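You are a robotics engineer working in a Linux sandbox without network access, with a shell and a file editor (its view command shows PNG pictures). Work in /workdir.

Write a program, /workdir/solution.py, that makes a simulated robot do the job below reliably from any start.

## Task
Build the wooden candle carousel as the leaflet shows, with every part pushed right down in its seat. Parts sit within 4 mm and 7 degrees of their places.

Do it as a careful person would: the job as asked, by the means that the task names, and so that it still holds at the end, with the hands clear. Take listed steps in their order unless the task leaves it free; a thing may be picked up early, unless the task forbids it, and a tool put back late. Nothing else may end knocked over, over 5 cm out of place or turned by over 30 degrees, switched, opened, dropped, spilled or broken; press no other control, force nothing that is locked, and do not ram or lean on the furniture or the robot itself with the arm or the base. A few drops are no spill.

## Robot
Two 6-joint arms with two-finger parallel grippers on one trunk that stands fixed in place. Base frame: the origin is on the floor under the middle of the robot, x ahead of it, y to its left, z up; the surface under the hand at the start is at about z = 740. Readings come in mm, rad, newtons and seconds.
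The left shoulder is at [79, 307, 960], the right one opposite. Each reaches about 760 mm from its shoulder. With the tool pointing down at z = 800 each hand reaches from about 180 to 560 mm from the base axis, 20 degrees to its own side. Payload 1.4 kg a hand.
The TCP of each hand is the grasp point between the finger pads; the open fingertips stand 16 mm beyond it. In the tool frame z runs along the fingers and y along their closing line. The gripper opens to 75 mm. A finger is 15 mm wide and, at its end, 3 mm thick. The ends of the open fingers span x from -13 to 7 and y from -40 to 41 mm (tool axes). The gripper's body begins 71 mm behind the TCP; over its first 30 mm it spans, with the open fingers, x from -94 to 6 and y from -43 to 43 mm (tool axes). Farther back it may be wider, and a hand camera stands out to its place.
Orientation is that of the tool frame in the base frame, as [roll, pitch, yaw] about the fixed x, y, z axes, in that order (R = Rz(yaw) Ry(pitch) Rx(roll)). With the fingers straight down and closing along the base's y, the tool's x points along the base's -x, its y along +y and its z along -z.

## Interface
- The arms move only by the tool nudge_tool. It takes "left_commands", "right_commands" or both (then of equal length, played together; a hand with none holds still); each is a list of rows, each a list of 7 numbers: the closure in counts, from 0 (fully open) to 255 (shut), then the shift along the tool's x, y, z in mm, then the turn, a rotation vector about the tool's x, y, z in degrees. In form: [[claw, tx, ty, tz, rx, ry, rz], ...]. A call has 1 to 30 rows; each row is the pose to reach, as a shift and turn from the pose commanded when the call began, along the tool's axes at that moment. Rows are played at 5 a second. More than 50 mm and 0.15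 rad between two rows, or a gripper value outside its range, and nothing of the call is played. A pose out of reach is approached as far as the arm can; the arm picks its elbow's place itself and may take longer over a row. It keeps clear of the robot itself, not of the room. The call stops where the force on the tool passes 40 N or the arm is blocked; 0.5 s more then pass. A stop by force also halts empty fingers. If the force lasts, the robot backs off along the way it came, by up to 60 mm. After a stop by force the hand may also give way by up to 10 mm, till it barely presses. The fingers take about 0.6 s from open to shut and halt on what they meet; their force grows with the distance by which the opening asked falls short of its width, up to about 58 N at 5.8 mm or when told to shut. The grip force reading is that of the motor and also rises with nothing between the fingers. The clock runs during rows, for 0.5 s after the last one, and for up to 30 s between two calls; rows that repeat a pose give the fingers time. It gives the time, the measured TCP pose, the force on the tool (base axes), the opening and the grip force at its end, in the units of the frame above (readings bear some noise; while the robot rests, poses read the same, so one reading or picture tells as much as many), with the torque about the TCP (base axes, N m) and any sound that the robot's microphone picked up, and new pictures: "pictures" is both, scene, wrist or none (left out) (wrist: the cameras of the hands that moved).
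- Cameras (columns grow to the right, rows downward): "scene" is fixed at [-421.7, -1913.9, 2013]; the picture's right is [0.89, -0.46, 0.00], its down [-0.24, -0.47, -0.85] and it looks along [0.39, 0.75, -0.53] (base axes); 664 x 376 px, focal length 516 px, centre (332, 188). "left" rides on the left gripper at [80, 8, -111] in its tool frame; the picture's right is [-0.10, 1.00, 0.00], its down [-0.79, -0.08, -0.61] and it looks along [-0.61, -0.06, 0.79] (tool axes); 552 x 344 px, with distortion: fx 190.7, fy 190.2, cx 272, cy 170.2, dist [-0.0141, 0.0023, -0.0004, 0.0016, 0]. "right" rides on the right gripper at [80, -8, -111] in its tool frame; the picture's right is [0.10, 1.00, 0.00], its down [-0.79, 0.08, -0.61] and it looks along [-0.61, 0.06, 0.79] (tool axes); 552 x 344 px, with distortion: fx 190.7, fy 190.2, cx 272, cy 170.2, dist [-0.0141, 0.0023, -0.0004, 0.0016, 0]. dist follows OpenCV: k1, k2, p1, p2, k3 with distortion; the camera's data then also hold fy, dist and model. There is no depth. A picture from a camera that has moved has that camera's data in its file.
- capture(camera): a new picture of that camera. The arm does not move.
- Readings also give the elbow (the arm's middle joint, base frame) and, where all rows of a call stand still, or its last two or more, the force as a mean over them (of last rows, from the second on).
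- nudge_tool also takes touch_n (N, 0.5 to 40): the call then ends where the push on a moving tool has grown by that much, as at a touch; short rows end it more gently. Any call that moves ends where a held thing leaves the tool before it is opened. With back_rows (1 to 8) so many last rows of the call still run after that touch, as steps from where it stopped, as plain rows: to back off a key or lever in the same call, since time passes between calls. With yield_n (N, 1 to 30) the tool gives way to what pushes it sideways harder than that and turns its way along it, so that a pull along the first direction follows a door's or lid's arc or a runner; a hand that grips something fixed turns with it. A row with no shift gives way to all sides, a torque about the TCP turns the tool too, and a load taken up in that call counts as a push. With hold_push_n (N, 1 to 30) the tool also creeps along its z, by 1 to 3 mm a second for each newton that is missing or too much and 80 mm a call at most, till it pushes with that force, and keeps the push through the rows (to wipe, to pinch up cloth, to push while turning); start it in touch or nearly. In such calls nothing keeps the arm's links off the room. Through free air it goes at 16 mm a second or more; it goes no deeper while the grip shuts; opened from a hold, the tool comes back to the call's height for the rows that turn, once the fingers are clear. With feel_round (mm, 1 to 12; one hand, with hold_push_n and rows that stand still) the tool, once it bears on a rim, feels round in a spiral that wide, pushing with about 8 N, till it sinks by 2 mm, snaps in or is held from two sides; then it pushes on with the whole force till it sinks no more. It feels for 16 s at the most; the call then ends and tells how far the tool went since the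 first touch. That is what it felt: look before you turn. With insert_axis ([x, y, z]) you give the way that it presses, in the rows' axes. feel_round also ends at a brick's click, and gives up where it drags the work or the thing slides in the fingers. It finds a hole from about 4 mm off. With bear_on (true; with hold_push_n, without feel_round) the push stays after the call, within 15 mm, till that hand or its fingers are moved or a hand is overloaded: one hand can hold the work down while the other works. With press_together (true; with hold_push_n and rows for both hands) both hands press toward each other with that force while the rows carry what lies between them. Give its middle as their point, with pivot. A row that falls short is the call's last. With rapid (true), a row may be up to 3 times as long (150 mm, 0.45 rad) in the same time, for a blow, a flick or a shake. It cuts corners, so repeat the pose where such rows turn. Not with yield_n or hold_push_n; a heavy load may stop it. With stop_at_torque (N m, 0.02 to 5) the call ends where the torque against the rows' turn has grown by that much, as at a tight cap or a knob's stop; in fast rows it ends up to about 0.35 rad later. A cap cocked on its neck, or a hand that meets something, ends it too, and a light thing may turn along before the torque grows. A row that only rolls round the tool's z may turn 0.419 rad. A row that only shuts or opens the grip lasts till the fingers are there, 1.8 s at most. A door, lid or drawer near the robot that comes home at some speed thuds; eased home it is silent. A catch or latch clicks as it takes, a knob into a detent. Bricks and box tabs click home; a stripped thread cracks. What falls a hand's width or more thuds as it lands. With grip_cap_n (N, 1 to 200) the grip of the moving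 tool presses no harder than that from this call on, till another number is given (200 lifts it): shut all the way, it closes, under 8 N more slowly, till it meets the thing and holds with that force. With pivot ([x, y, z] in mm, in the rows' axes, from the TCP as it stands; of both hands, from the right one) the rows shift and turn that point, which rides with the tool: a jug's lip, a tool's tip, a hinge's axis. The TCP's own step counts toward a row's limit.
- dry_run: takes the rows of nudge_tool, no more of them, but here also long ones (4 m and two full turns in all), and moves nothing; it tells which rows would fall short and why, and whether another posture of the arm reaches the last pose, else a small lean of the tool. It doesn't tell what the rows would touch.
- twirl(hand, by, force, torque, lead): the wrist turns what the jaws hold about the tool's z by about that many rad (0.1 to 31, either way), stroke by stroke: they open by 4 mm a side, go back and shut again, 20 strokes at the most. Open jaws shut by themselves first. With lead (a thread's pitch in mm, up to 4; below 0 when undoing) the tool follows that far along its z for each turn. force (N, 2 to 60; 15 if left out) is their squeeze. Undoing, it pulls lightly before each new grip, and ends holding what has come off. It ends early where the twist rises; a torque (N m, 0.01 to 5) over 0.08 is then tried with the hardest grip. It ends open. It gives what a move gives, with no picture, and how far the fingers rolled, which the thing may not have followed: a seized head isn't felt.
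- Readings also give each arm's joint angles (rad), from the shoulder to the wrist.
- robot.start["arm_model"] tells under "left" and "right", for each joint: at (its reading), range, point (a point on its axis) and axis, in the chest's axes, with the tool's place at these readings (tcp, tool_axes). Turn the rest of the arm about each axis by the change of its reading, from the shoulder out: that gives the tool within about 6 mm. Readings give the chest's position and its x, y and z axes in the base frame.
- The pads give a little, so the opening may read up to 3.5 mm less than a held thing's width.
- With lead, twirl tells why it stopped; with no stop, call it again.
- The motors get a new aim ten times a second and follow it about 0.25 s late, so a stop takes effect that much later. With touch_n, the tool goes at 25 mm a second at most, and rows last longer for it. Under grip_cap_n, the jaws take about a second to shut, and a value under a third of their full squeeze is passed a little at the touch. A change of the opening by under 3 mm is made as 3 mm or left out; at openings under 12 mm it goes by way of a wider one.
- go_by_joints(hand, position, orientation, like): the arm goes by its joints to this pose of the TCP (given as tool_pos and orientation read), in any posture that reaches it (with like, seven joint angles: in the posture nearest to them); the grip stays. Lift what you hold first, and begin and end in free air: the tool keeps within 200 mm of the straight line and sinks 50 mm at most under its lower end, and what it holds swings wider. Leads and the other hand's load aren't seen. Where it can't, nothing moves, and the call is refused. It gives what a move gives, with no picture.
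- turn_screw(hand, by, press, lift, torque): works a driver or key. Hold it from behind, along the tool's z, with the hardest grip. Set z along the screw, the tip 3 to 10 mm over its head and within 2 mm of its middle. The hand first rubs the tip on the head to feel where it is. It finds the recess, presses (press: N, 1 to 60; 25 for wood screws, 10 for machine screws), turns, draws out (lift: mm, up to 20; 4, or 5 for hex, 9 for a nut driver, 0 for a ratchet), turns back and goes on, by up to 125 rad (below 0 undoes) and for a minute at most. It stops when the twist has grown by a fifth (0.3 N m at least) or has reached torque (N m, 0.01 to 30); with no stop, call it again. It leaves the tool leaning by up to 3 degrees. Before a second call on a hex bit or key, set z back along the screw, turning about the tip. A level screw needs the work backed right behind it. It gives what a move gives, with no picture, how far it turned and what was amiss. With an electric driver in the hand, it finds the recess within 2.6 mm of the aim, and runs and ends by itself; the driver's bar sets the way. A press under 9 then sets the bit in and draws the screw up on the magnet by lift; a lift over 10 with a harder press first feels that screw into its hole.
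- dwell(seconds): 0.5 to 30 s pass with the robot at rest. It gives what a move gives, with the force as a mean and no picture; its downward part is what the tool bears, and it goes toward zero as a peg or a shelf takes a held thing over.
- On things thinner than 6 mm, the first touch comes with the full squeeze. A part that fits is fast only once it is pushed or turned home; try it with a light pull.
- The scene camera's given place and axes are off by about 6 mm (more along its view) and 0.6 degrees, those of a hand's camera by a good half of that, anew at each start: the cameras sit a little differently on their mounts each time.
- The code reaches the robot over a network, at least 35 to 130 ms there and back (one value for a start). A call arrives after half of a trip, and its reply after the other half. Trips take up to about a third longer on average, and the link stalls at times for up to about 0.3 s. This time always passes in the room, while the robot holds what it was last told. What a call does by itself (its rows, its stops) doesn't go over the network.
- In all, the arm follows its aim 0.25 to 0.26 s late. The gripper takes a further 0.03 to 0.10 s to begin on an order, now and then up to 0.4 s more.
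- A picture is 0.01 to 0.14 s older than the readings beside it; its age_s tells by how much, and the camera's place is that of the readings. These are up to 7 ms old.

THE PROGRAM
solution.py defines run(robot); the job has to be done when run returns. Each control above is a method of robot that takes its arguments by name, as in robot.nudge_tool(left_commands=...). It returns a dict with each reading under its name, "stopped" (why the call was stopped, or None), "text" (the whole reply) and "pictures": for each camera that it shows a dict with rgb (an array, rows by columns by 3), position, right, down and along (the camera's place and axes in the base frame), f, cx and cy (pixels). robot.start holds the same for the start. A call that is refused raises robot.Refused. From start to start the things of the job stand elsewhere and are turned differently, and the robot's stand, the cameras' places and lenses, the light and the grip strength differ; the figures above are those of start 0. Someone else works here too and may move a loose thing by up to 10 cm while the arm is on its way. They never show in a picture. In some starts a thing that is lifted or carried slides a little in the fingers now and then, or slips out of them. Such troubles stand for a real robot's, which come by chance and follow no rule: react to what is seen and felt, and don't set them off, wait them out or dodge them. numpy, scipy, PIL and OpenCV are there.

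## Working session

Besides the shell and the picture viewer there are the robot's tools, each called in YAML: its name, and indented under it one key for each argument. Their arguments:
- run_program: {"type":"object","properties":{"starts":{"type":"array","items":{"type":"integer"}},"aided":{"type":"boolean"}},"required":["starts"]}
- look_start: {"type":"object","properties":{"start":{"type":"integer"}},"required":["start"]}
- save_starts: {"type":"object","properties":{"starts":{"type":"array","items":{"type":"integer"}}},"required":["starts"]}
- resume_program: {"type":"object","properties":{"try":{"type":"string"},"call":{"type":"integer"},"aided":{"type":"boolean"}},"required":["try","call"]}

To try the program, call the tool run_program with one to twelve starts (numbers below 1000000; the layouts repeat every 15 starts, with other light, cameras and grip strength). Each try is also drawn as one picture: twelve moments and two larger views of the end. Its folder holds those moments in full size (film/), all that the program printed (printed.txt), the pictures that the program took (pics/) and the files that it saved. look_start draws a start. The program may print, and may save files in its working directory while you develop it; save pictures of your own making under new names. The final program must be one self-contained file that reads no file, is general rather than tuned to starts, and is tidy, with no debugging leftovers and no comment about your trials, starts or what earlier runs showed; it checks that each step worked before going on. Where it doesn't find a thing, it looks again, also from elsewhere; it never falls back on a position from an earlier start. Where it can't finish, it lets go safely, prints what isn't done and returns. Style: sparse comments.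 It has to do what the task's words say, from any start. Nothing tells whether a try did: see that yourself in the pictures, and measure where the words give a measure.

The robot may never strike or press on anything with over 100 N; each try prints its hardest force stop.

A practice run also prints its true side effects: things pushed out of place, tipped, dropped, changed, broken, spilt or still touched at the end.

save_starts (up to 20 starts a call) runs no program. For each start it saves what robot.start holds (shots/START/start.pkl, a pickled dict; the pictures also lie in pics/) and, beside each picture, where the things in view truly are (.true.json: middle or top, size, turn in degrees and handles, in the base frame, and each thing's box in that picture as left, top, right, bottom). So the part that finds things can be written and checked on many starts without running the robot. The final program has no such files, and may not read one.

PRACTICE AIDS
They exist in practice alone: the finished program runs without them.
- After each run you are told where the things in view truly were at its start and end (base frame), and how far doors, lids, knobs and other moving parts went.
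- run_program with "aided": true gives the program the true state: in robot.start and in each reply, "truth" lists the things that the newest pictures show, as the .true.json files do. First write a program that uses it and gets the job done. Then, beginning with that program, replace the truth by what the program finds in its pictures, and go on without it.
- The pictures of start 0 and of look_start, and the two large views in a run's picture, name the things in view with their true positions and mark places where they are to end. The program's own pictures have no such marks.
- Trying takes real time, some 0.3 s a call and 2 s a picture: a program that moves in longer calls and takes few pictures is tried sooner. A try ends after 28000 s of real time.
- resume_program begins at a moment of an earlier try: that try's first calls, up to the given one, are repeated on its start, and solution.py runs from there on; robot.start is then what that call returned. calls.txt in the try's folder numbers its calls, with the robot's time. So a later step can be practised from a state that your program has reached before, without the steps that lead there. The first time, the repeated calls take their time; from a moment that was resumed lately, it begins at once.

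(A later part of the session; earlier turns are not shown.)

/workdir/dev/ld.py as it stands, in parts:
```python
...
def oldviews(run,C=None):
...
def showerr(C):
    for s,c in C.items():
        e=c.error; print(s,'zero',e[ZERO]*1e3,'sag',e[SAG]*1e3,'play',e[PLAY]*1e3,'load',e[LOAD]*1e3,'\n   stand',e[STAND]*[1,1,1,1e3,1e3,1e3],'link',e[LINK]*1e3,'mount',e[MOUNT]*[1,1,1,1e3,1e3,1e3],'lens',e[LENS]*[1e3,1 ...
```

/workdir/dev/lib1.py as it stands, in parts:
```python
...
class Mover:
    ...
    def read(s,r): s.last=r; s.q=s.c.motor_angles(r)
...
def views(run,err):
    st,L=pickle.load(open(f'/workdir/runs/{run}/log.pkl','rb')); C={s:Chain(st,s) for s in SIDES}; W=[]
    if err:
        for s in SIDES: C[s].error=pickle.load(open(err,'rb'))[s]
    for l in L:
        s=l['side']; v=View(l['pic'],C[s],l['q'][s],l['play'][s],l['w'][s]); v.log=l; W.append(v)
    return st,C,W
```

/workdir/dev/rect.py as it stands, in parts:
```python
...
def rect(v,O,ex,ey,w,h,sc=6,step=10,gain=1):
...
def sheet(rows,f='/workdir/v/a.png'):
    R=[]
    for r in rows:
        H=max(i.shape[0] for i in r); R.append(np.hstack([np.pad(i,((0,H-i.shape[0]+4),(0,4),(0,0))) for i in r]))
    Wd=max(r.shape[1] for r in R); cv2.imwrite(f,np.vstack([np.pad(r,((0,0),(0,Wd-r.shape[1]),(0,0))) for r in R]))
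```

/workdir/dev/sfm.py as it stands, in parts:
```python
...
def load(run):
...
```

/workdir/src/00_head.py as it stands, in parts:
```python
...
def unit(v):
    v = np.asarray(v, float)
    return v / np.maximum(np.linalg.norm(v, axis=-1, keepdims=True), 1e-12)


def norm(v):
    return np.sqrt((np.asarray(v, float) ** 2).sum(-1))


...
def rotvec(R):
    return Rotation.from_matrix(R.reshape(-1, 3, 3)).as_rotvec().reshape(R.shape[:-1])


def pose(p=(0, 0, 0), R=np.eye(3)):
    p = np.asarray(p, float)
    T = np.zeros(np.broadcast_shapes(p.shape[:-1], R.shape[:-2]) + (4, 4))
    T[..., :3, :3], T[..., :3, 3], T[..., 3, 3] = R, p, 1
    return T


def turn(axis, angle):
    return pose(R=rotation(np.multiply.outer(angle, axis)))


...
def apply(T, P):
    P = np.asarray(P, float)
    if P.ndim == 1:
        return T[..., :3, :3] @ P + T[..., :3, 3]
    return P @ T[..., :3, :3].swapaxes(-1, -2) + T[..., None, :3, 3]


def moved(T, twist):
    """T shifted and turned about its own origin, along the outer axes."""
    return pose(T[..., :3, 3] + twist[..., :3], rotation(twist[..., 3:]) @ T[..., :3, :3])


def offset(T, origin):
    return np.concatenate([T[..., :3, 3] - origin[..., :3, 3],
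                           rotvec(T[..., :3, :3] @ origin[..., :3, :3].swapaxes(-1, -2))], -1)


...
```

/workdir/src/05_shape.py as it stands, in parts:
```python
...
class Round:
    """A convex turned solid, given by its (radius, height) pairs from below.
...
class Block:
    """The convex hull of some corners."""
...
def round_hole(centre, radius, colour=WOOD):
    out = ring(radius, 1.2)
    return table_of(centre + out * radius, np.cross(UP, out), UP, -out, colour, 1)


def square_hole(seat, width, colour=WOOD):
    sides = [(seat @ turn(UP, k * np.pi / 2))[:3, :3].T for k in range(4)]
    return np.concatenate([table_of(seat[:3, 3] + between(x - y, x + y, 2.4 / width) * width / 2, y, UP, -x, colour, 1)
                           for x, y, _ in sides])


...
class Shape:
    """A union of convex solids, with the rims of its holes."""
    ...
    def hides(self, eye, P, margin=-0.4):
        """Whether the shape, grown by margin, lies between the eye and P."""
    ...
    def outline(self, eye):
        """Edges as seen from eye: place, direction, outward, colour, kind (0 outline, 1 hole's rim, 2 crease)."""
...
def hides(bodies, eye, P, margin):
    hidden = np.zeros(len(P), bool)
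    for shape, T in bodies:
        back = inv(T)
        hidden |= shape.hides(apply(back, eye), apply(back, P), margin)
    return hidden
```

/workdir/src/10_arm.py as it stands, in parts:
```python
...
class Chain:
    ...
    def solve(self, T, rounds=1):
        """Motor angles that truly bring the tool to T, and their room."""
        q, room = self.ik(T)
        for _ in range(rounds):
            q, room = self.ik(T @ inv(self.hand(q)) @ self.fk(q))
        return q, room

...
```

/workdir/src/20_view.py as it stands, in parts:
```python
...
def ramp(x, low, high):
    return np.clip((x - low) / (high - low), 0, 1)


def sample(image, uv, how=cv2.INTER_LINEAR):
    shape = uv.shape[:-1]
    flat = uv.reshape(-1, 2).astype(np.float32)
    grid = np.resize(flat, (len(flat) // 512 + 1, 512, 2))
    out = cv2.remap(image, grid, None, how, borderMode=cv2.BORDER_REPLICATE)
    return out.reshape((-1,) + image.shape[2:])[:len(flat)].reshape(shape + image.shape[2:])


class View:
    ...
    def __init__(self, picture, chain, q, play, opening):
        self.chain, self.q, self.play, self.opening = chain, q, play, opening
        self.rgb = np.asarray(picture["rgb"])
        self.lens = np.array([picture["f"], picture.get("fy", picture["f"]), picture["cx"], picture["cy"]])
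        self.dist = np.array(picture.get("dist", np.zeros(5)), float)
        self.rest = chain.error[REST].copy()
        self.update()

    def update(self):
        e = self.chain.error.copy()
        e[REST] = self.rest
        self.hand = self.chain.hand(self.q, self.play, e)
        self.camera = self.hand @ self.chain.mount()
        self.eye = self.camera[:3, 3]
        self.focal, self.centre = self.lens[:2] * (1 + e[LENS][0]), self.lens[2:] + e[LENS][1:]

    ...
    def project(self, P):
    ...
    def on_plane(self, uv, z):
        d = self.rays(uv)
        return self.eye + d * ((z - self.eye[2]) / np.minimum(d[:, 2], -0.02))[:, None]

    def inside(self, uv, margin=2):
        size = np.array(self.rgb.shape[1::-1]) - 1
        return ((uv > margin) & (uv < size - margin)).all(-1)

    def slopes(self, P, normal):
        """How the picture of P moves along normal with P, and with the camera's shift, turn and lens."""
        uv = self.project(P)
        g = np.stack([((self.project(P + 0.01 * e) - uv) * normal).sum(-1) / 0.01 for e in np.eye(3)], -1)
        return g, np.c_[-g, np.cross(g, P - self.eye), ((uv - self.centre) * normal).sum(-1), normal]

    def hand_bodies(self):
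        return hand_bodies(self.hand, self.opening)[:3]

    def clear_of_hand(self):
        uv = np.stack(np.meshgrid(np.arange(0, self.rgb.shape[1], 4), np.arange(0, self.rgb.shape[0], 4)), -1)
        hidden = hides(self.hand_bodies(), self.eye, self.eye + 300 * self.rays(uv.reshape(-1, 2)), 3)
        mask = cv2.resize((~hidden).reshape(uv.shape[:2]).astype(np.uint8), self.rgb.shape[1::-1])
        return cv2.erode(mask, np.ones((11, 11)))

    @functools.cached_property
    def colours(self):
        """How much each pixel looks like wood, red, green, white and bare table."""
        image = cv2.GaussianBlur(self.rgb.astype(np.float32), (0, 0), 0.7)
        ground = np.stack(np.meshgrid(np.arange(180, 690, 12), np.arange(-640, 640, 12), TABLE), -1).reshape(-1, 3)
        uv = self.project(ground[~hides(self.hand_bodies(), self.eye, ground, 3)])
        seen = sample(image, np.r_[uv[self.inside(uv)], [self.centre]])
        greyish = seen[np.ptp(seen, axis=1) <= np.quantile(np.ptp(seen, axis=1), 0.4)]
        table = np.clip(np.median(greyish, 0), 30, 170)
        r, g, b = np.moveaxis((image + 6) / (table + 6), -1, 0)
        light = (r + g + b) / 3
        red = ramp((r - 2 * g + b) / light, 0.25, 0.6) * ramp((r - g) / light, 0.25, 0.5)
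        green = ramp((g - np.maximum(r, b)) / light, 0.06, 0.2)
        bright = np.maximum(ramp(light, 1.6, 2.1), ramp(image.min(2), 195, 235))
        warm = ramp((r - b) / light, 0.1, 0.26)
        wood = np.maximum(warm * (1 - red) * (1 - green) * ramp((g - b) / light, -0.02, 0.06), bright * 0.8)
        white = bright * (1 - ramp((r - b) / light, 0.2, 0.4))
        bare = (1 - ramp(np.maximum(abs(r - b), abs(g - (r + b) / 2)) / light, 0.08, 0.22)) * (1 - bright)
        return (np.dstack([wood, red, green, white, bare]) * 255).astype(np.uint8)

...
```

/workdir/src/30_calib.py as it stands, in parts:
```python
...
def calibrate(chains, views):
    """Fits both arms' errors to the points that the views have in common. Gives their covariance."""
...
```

View /workdir/v/a.png

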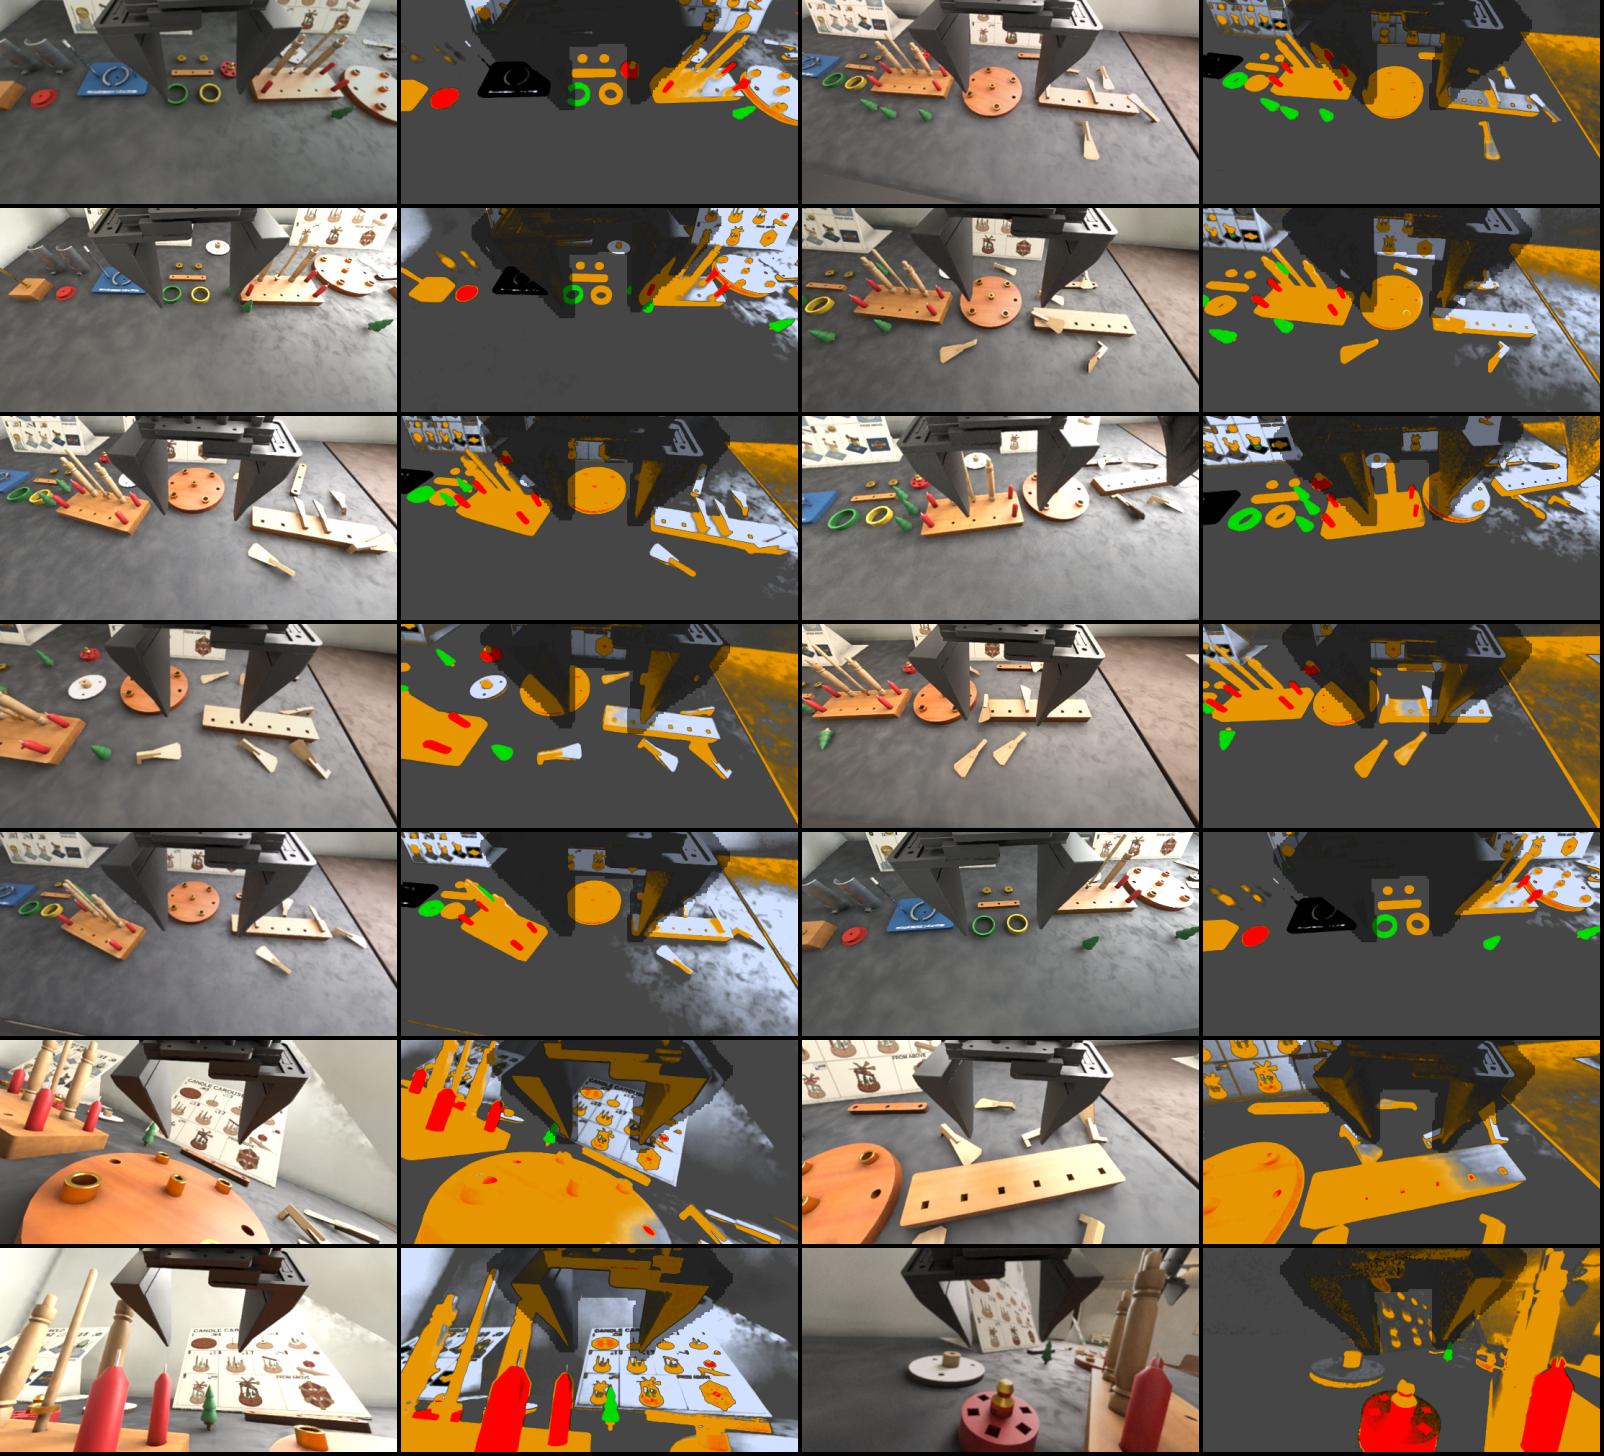

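```bash
cd /workdir; export OMP_NUM_THREADS=1 OPENBLAS_NUM_THREADS=1; python3 - <<'E'
s=open('src/20_view.py').read()
a=s.index('        ground = np.stack(np.meshgrid(np.arange(180'); b=s.index('        red = ramp(')
s=s[:a]+'''        uv = np.stack(np.meshgrid(np.arange(4, image.shape[1], 8), np.arange(4, image.shape[0], 8)), -1)
        ground, seen = self.on_plane(uv.reshape(-1, 2), TABLE), sample(image, uv)
        plain = (abs(ground[:, 0] - 430) < 330) & ~hides(self.hand_bodies(), self.eye, ground, 3)
        tint = np.ptp(seen, axis=2) / (seen.mean(2) + 10) + ~plain.reshape(uv.shape[:2])
        plain = tint <= np.clip(np.quantile(tint[tint < 1], 0.6) if (tint < 1).any() else 0, 0.1, 0.2)
        table = np.clip(np.median(seen[plain], 0), 30, 170) if plain.any() else np.full(3, 90)
        level = shine = seen.mean(2) / table.mean()
        for limit in (9, 1.35, 1.2, 1.15, 1.15):
            weight = (plain & (level < limit * shine)).astype(np.float32)
            shine = ((cv2.GaussianBlur(level * weight, (0, 0), 5) + 0.01) / (cv2.GaussianBlur(weight, (0, 0), 5) + 0.01))
        r, g, b = np.moveaxis((image + 6) / (table + 6), -1, 0)
        light = (r + g + b) / 3
'''+s[b:]
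s=s.replace("bright = np.maximum(ramp(light, 1.6, 2.1), ramp(image.min(2), 195, 235))","bright = ramp(light / cv2.resize(np.clip(shine, 0.9, 1.9), light.shape[::-1]), 1.35, 1.7)")
s=s.replace("        green = ramp(","        bright = np.maximum(bright, ramp(image.min(2), 215, 245))\n        green = ramp(") if False else s
s=s.replace("        warm = ramp(","        bright = np.maximum(bright, ramp(image.min(2), 215, 245))\n        warm = ramp(")
open('src/20_view.py','w').write(s)
E
cat > src/35_fit.py <<'E'


# ---------------------------------------------------------------- fitting shapes to pictures

STEPS = np.arange(-5, 5.1, 0.5)


class Outline:
    """The edges of a placed shape that a view shows, with the picture's edges near them."""

    def __init__(self, view, shape, T, others, spacing=2.5):
        eye = apply(inv(T), view.eye)
        rows = shape.outline(eye)
        P = apply(T, rows[:, :3])
        uv = view.project(P)
        along, out = (view.project(P + 0.1 * rows[:, k:k + 3] @ T[:3, :3].T) - uv for k in (3, 6))
        normal = unit(along[:, ::-1] * [1, -1])
        normal *= np.where((normal * out).sum(1) < 0, -1, 1)[:, None]
        k = np.nonzero(view.inside(uv, 5))[0]
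        k = k[~shape.hides(eye, rows[k, :3])]
        k = k[np.unique(np.floor(np.c_[uv[k] / spacing, normal[k] * 1.4 + 0.5]) @ [1, 1e3, 1e6, 1e7], return_index=True)[1]]
        k = k[~hides(others, view.eye, P[k], 0.7) & ~hides(view.hand_bodies(), view.eye, P[k], 1.2)]
        self.view, self.P, self.uv, self.normal = view, P[k], uv[k], normal[k]
        self.colour, self.kind = rows[k, 9].astype(int), rows[k, 10].astype(int)

    def measure(self):
        """Finds, along each normal, where the picture's edges lie and how well they suit."""
        grid = self.uv[:, None] + STEPS[:, None] * self.normal[:, None]
        along = 0.7 * self.normal[:, None, ::-1] * [1, -1]
        image = self.view.rgb.astype(np.float32)
        profile = sum(sample(image, grid + s * along, cv2.INTER_CUBIC) for s in (-1, 0, 1)) / 3
        change = profile[:, 2:] - profile[:, :-2]
        steep = norm(change)
        before, here, after = steep[:, :-2], steep[:, 1:-1], steep[:, 2:]
        self.places = STEPS[2:-2] + 0.25 * (after - before) / np.maximum(2 * here - before - after, 1e-6)
        self.merit = ((here > before) & (here >= after)) * here ** 2 / (here ** 2 + (0.08 * profile[:, 2:-2].mean(2) + 5) ** 2)
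        inner = sample(self.view.colours, grid[:, 2:-2] - 1.5 * self.normal[:, None]) / 255
        own = np.take_along_axis(inner, self.colour[:, None, None], 2)[..., 0]
        darker = change[:, 1:-1].sum(2) < 0
        kind = self.kind[:, None]
        self.merit *= (0.25 + 0.75 * own) * np.where(kind == 1, darker, np.where(kind == 2, 0.5, 1))

    def nearest(self, shift, scale):
        weight = self.merit * (1 + ((self.places - shift[:, None]) / scale) ** 2) ** -2
        best, each = weight.argmax(1), np.arange(len(weight))
        return self.places[each, best], weight[each, best]


def align(shapes, expected, guesses, views, others, spread, rounds=2):
    """Fits the shapes' places and the cameras to the edges, from the guesses on.

    spread is the covariance of the shapes' twists (6 each) and the cameras' (9 each). Gives the
    places, the normal equations of these unknowns and, for each shape and view, how many edge
    points were looked for and how many found.
    """
    n, places = len(spread), list(guesses)
    change = np.zeros(n)
    for turn_ in range(rounds):
        terms = []
        for (i, shape), (j, view) in itertools.product(enumerate(shapes), enumerate(views)):
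            around = others + [body for k, body in enumerate(zip(shapes, places)) if k != i]
            o = Outline(view, shape, places[i], around)
            if len(o.P) < 6:
                continue
            o.measure()
            g, by_camera = view.slopes(o.P, o.normal)
            J = np.c_[g, np.cross(o.P - places[i][:3, 3], g), by_camera, o.normal, o.kind != 2]
            change[6 * i:6 * i + 6] = offset(places[i], expected[i])
            columns = np.r_[6 * i + np.arange(6), 6 * len(shapes) + 9 * j + np.arange(9)]
            terms.append((i, j, o, J, columns, J[:, :6] @ change[6 * i:6 * i + 6], np.zeros(3)))
        for scale in (3, 2.2, 1.6, 1.2, 1, 0.9)[3 * bool(turn_):]:
            H, g, seen = np.zeros((n, n)), np.zeros(n), np.zeros((len(shapes), len(views), 2))
            for i, j, o, J, columns, made, blur in terms:
                place, weight = o.nearest(J @ np.r_[change[columns], blur] - made, scale)
                seen[i, j] = (o.kind < 2).sum(), weight[o.kind < 2].sum()
                weight = weight / 0.5 ** 2
                Hk, gk = J.T @ (J * weight[:, None]), J.T @ (weight * (place + made))
                loose = np.linalg.inv(Hk[15:, 15:] + np.diag([0.15, 0.15, 0.3]) ** 0 * np.array([0.15, 0.15, 0.3]) ** -2 * np.eye(3))
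                blur[:] = loose @ (gk[15:] - Hk[15:, :15] @ change[columns])
                H[np.ix_(columns, columns)] += Hk[:15, :15] - Hk[:15, 15:] @ loose @ Hk[15:, :15]
                g[columns] += gk[:15] - Hk[:15, 15:] @ loose @ gk[15:]
            change = spread @ np.linalg.solve(np.eye(n) + H @ spread, g)
        places = [moved(T, change[6 * i:6 * i + 6]) for i, T in enumerate(expected)]
    return places, H, g, seen


def likeness(outlines, T, trials, blur):
    """How well the pictures suit each of the trial places, for outlines that were drawn at T."""
    total, count = np.zeros(len(trials)), 1e-3
    for o in outlines:
        uv = o.view.project(apply(trials @ inv(T), o.P))
        nx, ny = o.normal.T
        edge = sample(o.view.edge_map(blur), uv)
        edge = np.maximum(edge[..., 0] * (nx * nx - ny * ny) + edge[..., 1] * 2 * nx * ny, 0)
        inner = sample(o.view.colours, uv - 1.3 * o.normal) / 255
        own = np.take_along_axis(inner, o.colour[None, :, None], 2)[..., 0]
        total += ((edge * (0.4 + 0.6 * own) + 0.25 * (own - inner[..., 4])) * (o.kind < 2)).sum(1)
        count += (o.kind < 2).sum()
    return total / count
E
python3 - <<'E'
s=open('/workdir/src/35_fit.py').read()
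s=s.replace("np.diag([0.15, 0.15, 0.3]) ** 0 * np.array([0.15, 0.15, 0.3]) ** -2 * np.eye(3))","np.diag(PICTURE_SPREAD ** -2))").replace("STEPS = np.arange(-5, 5.1, 0.5)","STEPS = np.arange(-5, 5.1, 0.5)\nPICTURE_SPREAD = np.array([0.15, 0.15, 0.3])  # px: shift and swelling of one thing in one picture")
open('/workdir/src/35_fit.py','w').write(s)
s=open('/workdir/src/20_view.py').read()
s=s.replace('''    @functools.cached_property
    def edges(self):
        """Strength and doubled direction of the edges, as two numbers a pixel."""
''','''    def edge_map(self, blur):
        """Strength and doubled direction of the edges, as two numbers a pixel."""
        if blur not in self.maps:
            self.maps[blur] = cv2.GaussianBlur(self.edges(), (0, 0), blur) * np.hypot(1, 0.7 * blur)
        return self.maps[blur]

    def edges(self):
''').replace("        self.rest = chain","        self.maps = {}\n        self.rest = chain")
open('/workdir/src/20_view.py','w').write(s)
E
cat > dev/dims.py <<'E'
exec(open('/workdir/dev/rect.py').read())
from scipy.spatial import cKDTree
def slab(x,y,h,c,colour=WOOD): return Block([(sx*(x-a),sy*(y-b),z) for sx in(-1,1) for sy in(-1,1) for a,b in((0,c),(c,0),(.3*c,.3*c)) for z in (0,h)],colour)
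def base(R=98,h=22,px=78,pr=6,cx=51,cy=57,cr=10.5,ci=7.6,ch=31,br=9,bi=4.5,bh=36):
    cups=[(a*cx,b*cy) for a in(-1,1) for b in (-1,1)]
    return Shape([Round([(R,0),(R,h)]),Round([(br,h),(br,bh)])]+[Round([(cr,h),(cr,ch)],at=c) for c in cups],
      [round_hole([0,0,bh],bi)]+[round_hole([a*px,0,h],pr) for a in(-1,1)]+[round_hole([*c,ch],ci) for c in cups])
def turntable(R=50,h=8,br=12,bh=27,bi=4.5,tr=33,ti=3.5):
    return Shape([Round([(R,0),(R,h)],WHITE),Round([(br,h),(br,bh)])],[round_hole([0,0,bh],bi)]+[round_hole([tr*np.cos(a),tr*np.sin(a),h],ti,WHITE) for a in np.arange(3)*2*np.pi/3])
def hub(R=29,h=14,sr=21,sw=8,kr=9.5,k1=22,k2=26,nr=5,br=7,b1=33,tr=3.5,top=39):
    return Shape([Round([(R,0),(R,h)],RED),Round([(kr,h),(kr,k1),(nr,k2)]),Round([(nr,k2),(br,b1),(tr,top)])],[square_hole(turn(UP,k*np.pi/3)@pose([sr,0,h]),sw,RED) for k in range(6)])
def tree(pr=3,ph=8,fr=7,z0=12,r0=13,r1=8,z1=28,r2=10.5,r3=5.5,z2=44,r4=7.5,r5=.8,top=62):
    return Shape([Round([(pr,0),(pr,ph)]),Round([(fr,ph),(fr,z0)]),Round([(r0,z0),(r1,z1)],GREEN),Round([(r2,z1),(r3,z2)],GREEN),Round([(r4,z2),(r5,top)],GREEN)])
def bar(x=92,y=12,h=14,c=8,px=78,pr=5,mr=5):
    return Shape([slab(x,y,h,c)],[round_hole([0,0,h],mr)]+[round_hole([a*px,0,h],pr) for a in(-1,1)])
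def board(x=148,y=31,h=22,pitch=48,sy=-13,sw=8):
    return Shape([slab(x,y,h,3)],[square_hole(pose([(k-2.5)*pitch,sy,h]),sw) for k in range(6)])
def rack(x=126,y=52,h=26,pitch=52,sy=-30,r=3.5):
    return Shape([slab(x,y,h,3)],[round_hole([k*pitch,sy,h],r) for k in (-1,0,1)])
def vane(p=3.5,pl=13,x0=-4,x1=38,sw=4,sh=10,b0=26,b1=82,b2=90,w0=7,w1=22,w2=14,bt=1.5,bz=5,roll=33):
    T=pose([0,0,bz])@turn(EX,roll*DEG)
    return Shape([box((-p,p),(-p,p),(-pl,0)),box((x0,x1),(-sw,sw),(0,sh)),Block(apply(T,[(x,s*w,z) for x,w in((b0,w0),(b1,w1),(b2,w2)) for s in(-1,1) for z in(-bt,bt)]))])
def candle(r=7,z1=55,tr=2.5,z2=62):
    return Shape([Round([(r,0),(r,z1),(tr,z2)],RED)])
def spindle(r=4,c0=36,c1=40,cr=9,z1=185.5,tr=2.7):
    return Shape([Round([(r,0),(r,z1),(tr,189)]),Round([(cr,c0),(cr,c1)])])
def pillar(r=9,pr=5,z1=134,z2=149,tr=3.5,z0=16):
    return Shape([Round([(r,z0),(r,z0+12)]),Round([(r,z0+30),(r,z1-34)]),Round([(r,z1-12),(r,z1)]),Round([(pr,z1),(pr,z2),(tr,151)])])
def overlay(v,bodies,others=(),s=4,pad=14,size=400):
    O=[Outline(v,sh,T,list(others)+[b for b in bodies if b[1] is not T],1.5) for sh,T in bodies]; uv=np.concatenate([o.uv for o in O]); kind=np.concatenate([o.kind for o in O])
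    if len(uv)<3: return np.zeros((10,10,3),np.uint8)
    a=np.maximum(uv.min(0)-pad,0).astype(int); b=(uv.max(0)+pad).astype(int); crop=v.rgb[a[1]:b[1],a[0]:b[0],::-1]; s=size/max(crop.shape[:2])
    im=cv2.resize(crop,None,fx=s,fy=s,interpolation=cv2.INTER_CUBIC)
    for p,k in zip(((uv-a+.5)*s-.5),kind): cv2.circle(im,tuple(np.round(p).astype(int)),1,[(255,0,0),(0,255,0),(255,0,255)][k],-1)
    return im[::-1,::-1].copy()
rng=np.random.default_rng(0)
def seek(shape,T,views,sig,others=(),n=400,its=(4,4,2.5,2.5,1.5,1.5,.8,.8)):
    sig=np.array(sig,float); Cv=np.diag(sig**2)
    for blur in its:
        O=[o for o in (Outline(v,shape,T,list(others),5) for v in views) if len(o.P)]
        d=rng.multivariate_normal(np.zeros(6),Cv,n); d[0]=0
        s=likeness(O,T,moved(T,d),blur); k=np.argsort(-s)[:n//16]; T=moved(T,d[k[:6]].mean(0)); Cv=np.cov(d[k].T)*.8+Cv*.1
    return T,s.max()
VS=np.r_[[.5]*3,[.002]*3,0.001,.1,.1]
def fitdims(fn,places,views,free,sigT,others=(),rounds=4,d0={},vs=VS):
    import inspect
    D={k:p.default for k,p in inspect.signature(fn).parameters.items()}; D.update(d0); D0=dict(D); m=len(places); exp=list(places)
    for it in range(rounds):
        sh=fn(**D); spread=np.diag(np.r_[np.tile(sigT,m),np.tile(vs,len(views))]**2)
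        places,H,g,seen=align([sh]*m,exp,places,views,list(others),spread,3); ch=spread@np.linalg.solve(np.eye(len(g))+H@spread,g)
        if it==rounds-1: break
        alt=[fn(**{**D,k:D[k]+.15}) for k in free]; n0=len(g); n=n0+len(free); HH=np.zeros((n,n)); gg=np.zeros(n)
        for (i,T),(j,v) in itertools.product(enumerate(places),enumerate(views)):
            o=Outline(v,sh,T,list(others)+[(sh,U) for U in places if U is not T])
            if len(o.P)<6: continue
            o.measure(); gp,bc=v.slopes(o.P,o.normal); cols=np.r_[6*i+np.arange(6),6*m+9*j+np.arange(9),n0+np.arange(len(free))]
            pl,w=o.nearest(bc@ch[cols[6:15]],1.5 if it<2 else 1); Jd=[]
            for a in alt:
                rows=a.outline(apply(inv(T),v.eye)); Q=apply(T,rows[:,:3]); own=sh.outline(apply(inv(T),v.eye)); k0=cKDTree(apply(T,own[:,:3])).query(o.P)[1]
                k=cKDTree(np.c_[rows[:,:3],5*unit(rows[:,6:9])]).query(np.c_[own[k0,:3],5*unit(own[k0,6:9])])[1]; dd=Q[k]-o.P; tg=own[k0,3:6]@T[:3,:3].T
                al=(dd*tg).sum(1); out=unit(own[k0,6:9]@T[:3,:3].T); dd=dd-tg*al[:,None]-0.5*((rows[k,6:9]/norm(rows[k,6:9])[:,None])@T[:3,:3].T-out)*0
                bend=((rows[k,3:6]@T[:3,:3].T-tg))*al[:,None]/2; dd=dd-bend
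                Jd.append(np.where(norm(dd)<.4,(dd*gp).sum(1)/.15,0))
            J=np.c_[gp,np.cross(o.P-T[:3,3],gp),bc,np.array(Jd).T,o.kind!=2]; made=J[:,:6]@offset(T,exp[i]); w=w/.25
            Hk=J.T@(J*w[:,None]); gk=J.T@(w*(pl+made)); l=1/(Hk[-1,-1]+1/.12**2)
            HH[np.ix_(cols,cols)]+=Hk[:-1,:-1]-np.outer(Hk[:-1,-1],Hk[:-1,-1])*l; gg[cols]+=gk[:-1]-Hk[:-1,-1]*l*gk[-1]
        HH+=np.diag(np.r_[1/np.maximum(np.diag(spread),1e-12),np.ones(len(free))/1.5**2]); st=np.linalg.solve(HH,gg); sd=np.sqrt(np.diag(np.linalg.inv(HH)))[n0:]
        for k,x in zip(free,st[n0:]): D[k]+=x
    print(fn.__name__,' '.join(f'{k}={D[k]:.2f}({s:.2f})' for k,s in zip(free,sd)),'score',(seen[...,1].sum(1)/seen[...,0].sum(1)).round(2).tolist())
    return sh,places,D
E
cat > dev/r1.py <<'E'
exec(open('/workdir/dev/dims.py').read())
st,C,W=views('008_start7','/workdir/runs/004_start7/err.pkl')
st,C2,W2=oldviews('004_start7',C)
t=time.time(); cov,ag=calibrate([C[s] for s in SIDES],W+W2[::3]); showerr(C); print(time.time()-t,ag.astype(int).T)
print((np.array([v.rest for v in W])*[1,1,1,1e3,1e3,1e3]).std(0))
pickle.dump({s:C[s].error for s in SIDES},open('/workdir/runs/008_start7/err.pkl','wb')); pickle.dump([v.rest for v in W+W2[::3]],open('/workdir/runs/008_start7/rest.pkl','wb'))
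E
python3 dev/r1.py
```

```text
left zero [-20.5  14.3   7.5  10.9   8.6 -29.4] sag [0.  0.6 0.3 4.9 5.5 4.8] play [2.8 0.7 0.2 0.1 1.  0.6] load [0.  0.6 0.  1.1 1.9 0.5] 
   stand [  6.   -1.6  -1.9   2.  -29.4   0. ] link [ 1.3 -0.2  0.8] mount [ 1.7  3.3  0.2  1.8  3.1 -0.7] lens [-0.7 -0.5 -0.5]
right zero [ 30.5  -2.   -1.7 -79.1  21.2 -36.5] sag [0.  0.7 0.1 3.6 6.3 5.1] play [2.7 0.3 0.4 0.4 1.2 0.5] load [ 0.   0.5 -0.   1.5  1.4  1.2] 
   stand [-6.   1.6  2.   1.2 -9.7  0. ] link [-3.7 -0.8 -0.8] mount [-0.   2.6 -3.   1.1 -3.9 -1.2] lens [-0.1 -0.5 -0.5]
59.663272857666016 [[ 669 1001  539 1187  821   89  560  648   84  168  331  374  369 1402  412  380  525  658  151   75 1137 1500 1058  635  378  170  252  259  117  218  180  103   70  209  155 2444 2485 1124  615
  1332  918 1200 1590 1742 2364 1194 1755  463  753 1397 1333  248  622 1290 1547 1133 1910  544 1047]
 [ 254   31  112   86  156    0   19  141   30   40   90  137  137  455  133   17   57   63   26   34  115  188   10   12   74   63  106  103   39    8   63   42    0   23    5  551  683  618   27
   356  250  216  114  221  398  239  258   22   36   63   54   24   13   31   10   32   28   40   54]]
[0.4 0.3 0.2 0.6 0.6 0.9]
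```

```bash
cd /workdir; export OMP_NUM_THREADS=1 OPENBLAS_NUM_THREADS=1; cat > dev/r0.py <<'E'
exec(open('/workdir/dev/dims.py').read())
st,C,W=views('008_start7','/workdir/runs/008_start7/err.pkl'); W+=oldviews('004_start7',C)[2][::3]
for v,r in zip(W,pickle.load(open('/workdir/runs/008_start7/rest.pkl','rb'))): v.rest=r; v.update()
def near(X,d,n=14):
    V=[v for v in W if norm(v.eye-X)<d and v.inside(v.project(np.array(X,float)),10) and not hides(v.hand_bodies(),v.eye,np.array([X],float),0)[0]]
    return sorted(V,key=lambda v:norm(v.eye-X))[:n]
def at(x,y,yaw=0,z=740): return pose([x+7,y+7,z])@turn(UP,yaw*DEG)
FLAT=[3,3,.5,.003,.003,.1]
E
cat > dev/r1.py <<'E'
exec(open('/workdir/dev/r0.py').read())
rows=[]; out={}
for fn,X,yaws,free,d in ((base,(430,-208),[-88],'R h px pr cx cy cr ci ch br bi bh',350),(turntable,(654,151),range(0,120,20),'R h br bh bi tr ti',300),(hub,(539,188),range(0,60,15),'R h sr sw kr k1 k2 nr br b1 tr top',250),
    (bar,(635,-221),[-99],'x y h px pr mr',300),(board,(432,-475),[-89],'x y h pitch sy sw',350),(rack,(430,68),[-89],'x y h pitch sy r',330)):
    V=near((*X,750),d); T,s=max((seek(fn(),at(*X,y),V[:6],[6,6,0,0,0,.06]) for y in yaws),key=lambda a:a[1]); print(len(V),T[:3,3],s)
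    sh,(T,),D=fitdims(fn,[T],V,free.split(),FLAT); print(T[:3,3],rotvec(T[:3,:3])/DEG); out[fn.__name__]=(T,D)
    rows.append([overlay(v,[(sh,T)]) for v in V[:4]])
sheet(rows); pickle.dump(out,open('v/fit1.pkl','wb'))
E
time python3 dev/r1.py
```

```text
10 [ 440.6 -199.8  740. ] 0.667752039438691
base R=98.16(0.13) h=19.85(0.10) px=78.13(0.11) pr=5.87(0.04) cx=49.50(0.07) cy=57.98(0.08) cr=10.03(0.03) ci=7.38(0.04) ch=30.45(0.10) br=8.83(0.04) bi=3.97(0.07) bh=35.07(0.11) score [0.65]
[ 441.5 -199.5  740.1] [  0.   -0.1 -87.7]
7 [657.8 163.8 740. ] 0.6852510108375012
turntable R=50.20(0.13) h=8.57(0.13) br=11.70(0.05) bh=26.55(0.14) bi=3.98(0.05) tr=33.94(0.10) ti=3.31(0.04) score [0.69]
[657.2 164.4 740.2] [-0.1 -0.2  8.9]
4 [542.2 197.9 740. ] 0.5655824512532232
hub R=29.19(0.11) h=15.03(0.31) sr=21.04(0.08) sw=8.04(0.07) kr=8.89(0.07) k1=23.70(0.36) k2=28.09(0.32) nr=4.87(0.11) br=6.90(0.06) b1=33.36(0.34) tr=3.76(0.15) top=39.46(0.33) score [0.58]
[541.9 198.3 740.3] [-0.1 -0.  52.6]
2 [ 646.9 -208.4  740. ] 1.0634116962707703
bar x=92.34(0.38) y=12.27(0.09) h=13.81(0.12) px=78.33(0.32) pr=5.26(0.07) mr=4.74(0.12) score [0.9]
[ 647.1 -208.2  740. ] [ -0.   -0.  -98.5]
9 [ 435.8 -470.3  740. ] 0.56774448960071
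board x=145.79(0.18) y=31.24(0.06) h=24.06(0.10) pitch=48.13(0.06) sy=-12.98(0.05) sw=8.50(0.07) score [0.62]
[ 435.4 -471.1  741.2] [  0.1  -0.2 -88.8]
6 [435.1  76.  740. ] 0.6487607906658069
rack x=125.66(0.28) y=52.27(0.10) h=23.84(0.12) pitch=52.21(0.14) sy=-30.19(0.10) r=3.53(0.07) score [0.54]
[435.2  75.5 739.9] [ -0.   -0.2 -88.8]
real	0m15.552s
user	0m14.482s
sys	0m0.743s
```

View /workdir/v/a.png

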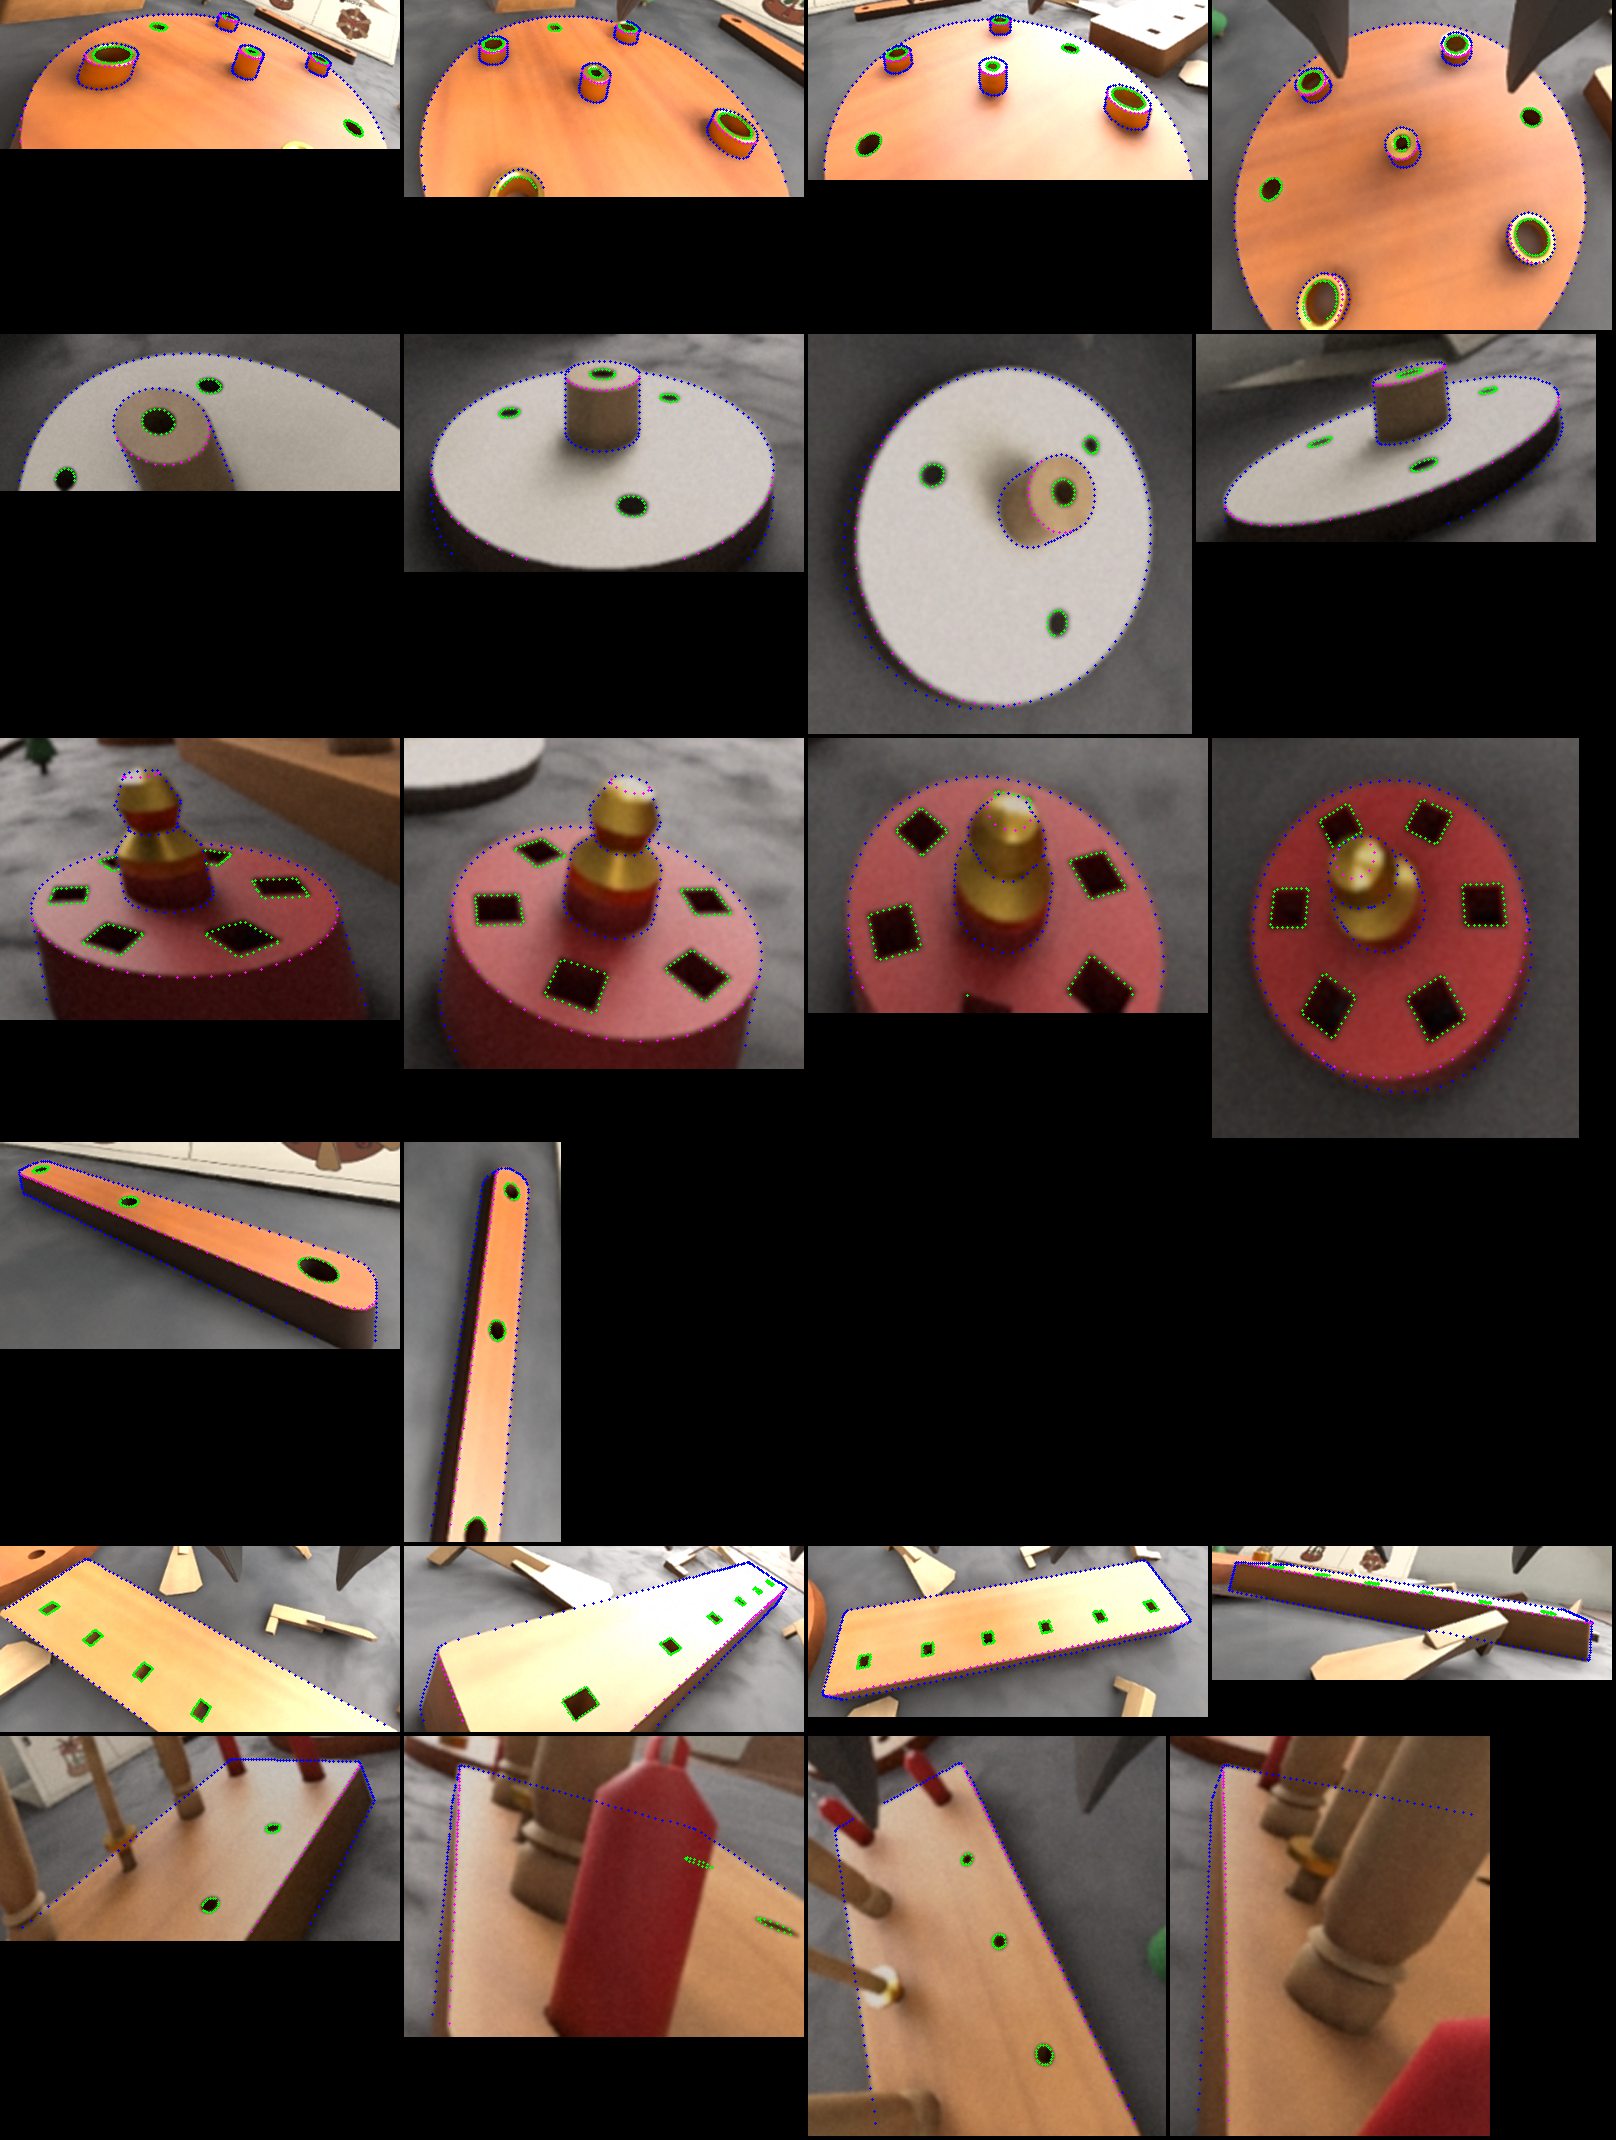

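```bash
cd /workdir; export OMP_NUM_THREADS=1 OPENBLAS_NUM_THREADS=1; cat > dev/r1.py <<'E'
exec(open('/workdir/dev/r0.py').read())
F=pickle.load(open('v/fit1.pkl','rb')); others=[(globals()[k](**D),T) for k,(T,D) in F.items()]
rows=[]
for roll in (33,-33):
    sh=vane(roll=roll); Ts=[]
    for X,yaw,tilt in (((335,-369),8,32),((321,-527),138,32),((497,-554),-81,86)):
        V=near((*X,750),300,6)
        T,s=max((seek(sh,at(*X,yaw,748)@turn(EX,sg*tilt*DEG)@pose([-43,0,-3]),V,[4,4,2,.15,.15,.1],others) for sg in (-1,1)),key=lambda a:a[1]); print(roll,s,len(V),T[:3,3],T[2,:3]*100); Ts.append(T)
    if roll==33: Ts0=Ts; s0=s
    elif s>s0: Ts0=Ts; r0=-33
    else: r0=33
V=[W[i] for i in (4,5,6,7,8,9,10,11,12,13,14)]
sh,Ts,D=fitdims(vane,Ts0,V,'p pl x0 x1 sw sh b0 b1 b2 w0 w1 w2 bt bz roll'.split(),[3,3,3,.1,.1,.1],others,6,dict(roll=r0))
for T in Ts: print(T[:3,3],T[2,:3].round(3).tolist(),apply(T,sh.corners)[:,2].min())
print(np.ptp(sh.corners,axis=0))
sheet([[overlay(W[i],[(sh,Ts[k])],others,size=520) for i,k in r] for r in (((4,0),(5,0),(6,0)),((7,1),(8,1),(9,1)),((10,2),(11,2),(12,2)))])
pickle.dump((Ts,D),open('v/fit2.pkl','wb'))
E
time python3 dev/r1.py
```

```text
33 0.6549123581488242 6 [ 307.6 -370.4  753.9] [-18.4 -56.4  80.5]
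33 0.537479612516707 5 [ 371.5 -549.3  753.1] [-13.  -63.2  76.4]
33 0.6440513533853548 6 [ 507.7 -503.2  746.6] [  9.6 -99.5   3.8]
-33 0.5336773079971249 6 [ 306.8 -365.9  752.1] [-16.3  51.   84.5]
-33 0.45107455520558143 5 [ 367.1 -554.4  752.4] [-15.   53.9  82.9]
-33 0.3967503663931637 6 [ 506.1 -503.4  746.4] [-17.2 -93.   32.4]
vane p=3.83(0.02) pl=13.37(0.08) x0=-3.70(0.05) x1=37.25(0.17) sw=4.67(0.04) sh=11.67(0.05) b0=27.93(0.22) b1=84.07(0.17) b2=90.34(0.16) w0=7.93(0.08) w1=20.58(0.07) w2=13.40(0.12) bt=1.49(0.02) bz=6.23(0.06) roll=30.26(0.20) score [0.61, 0.56, 0.55]
[ 307.6 -371.2  754.9] [-0.206, -0.494, 0.844] 740.0906523407581
[ 371.8 -549.   754.7] [-0.204, -0.484, 0.851] 739.9430850909781
[ 506.3 -503.7  745.3] [0.132, -0.988, 0.083] 739.4369357917768
[94.2 37.1 31.3]
real	0m10.307s
user	0m9.666s
sys	0m0.279s
```

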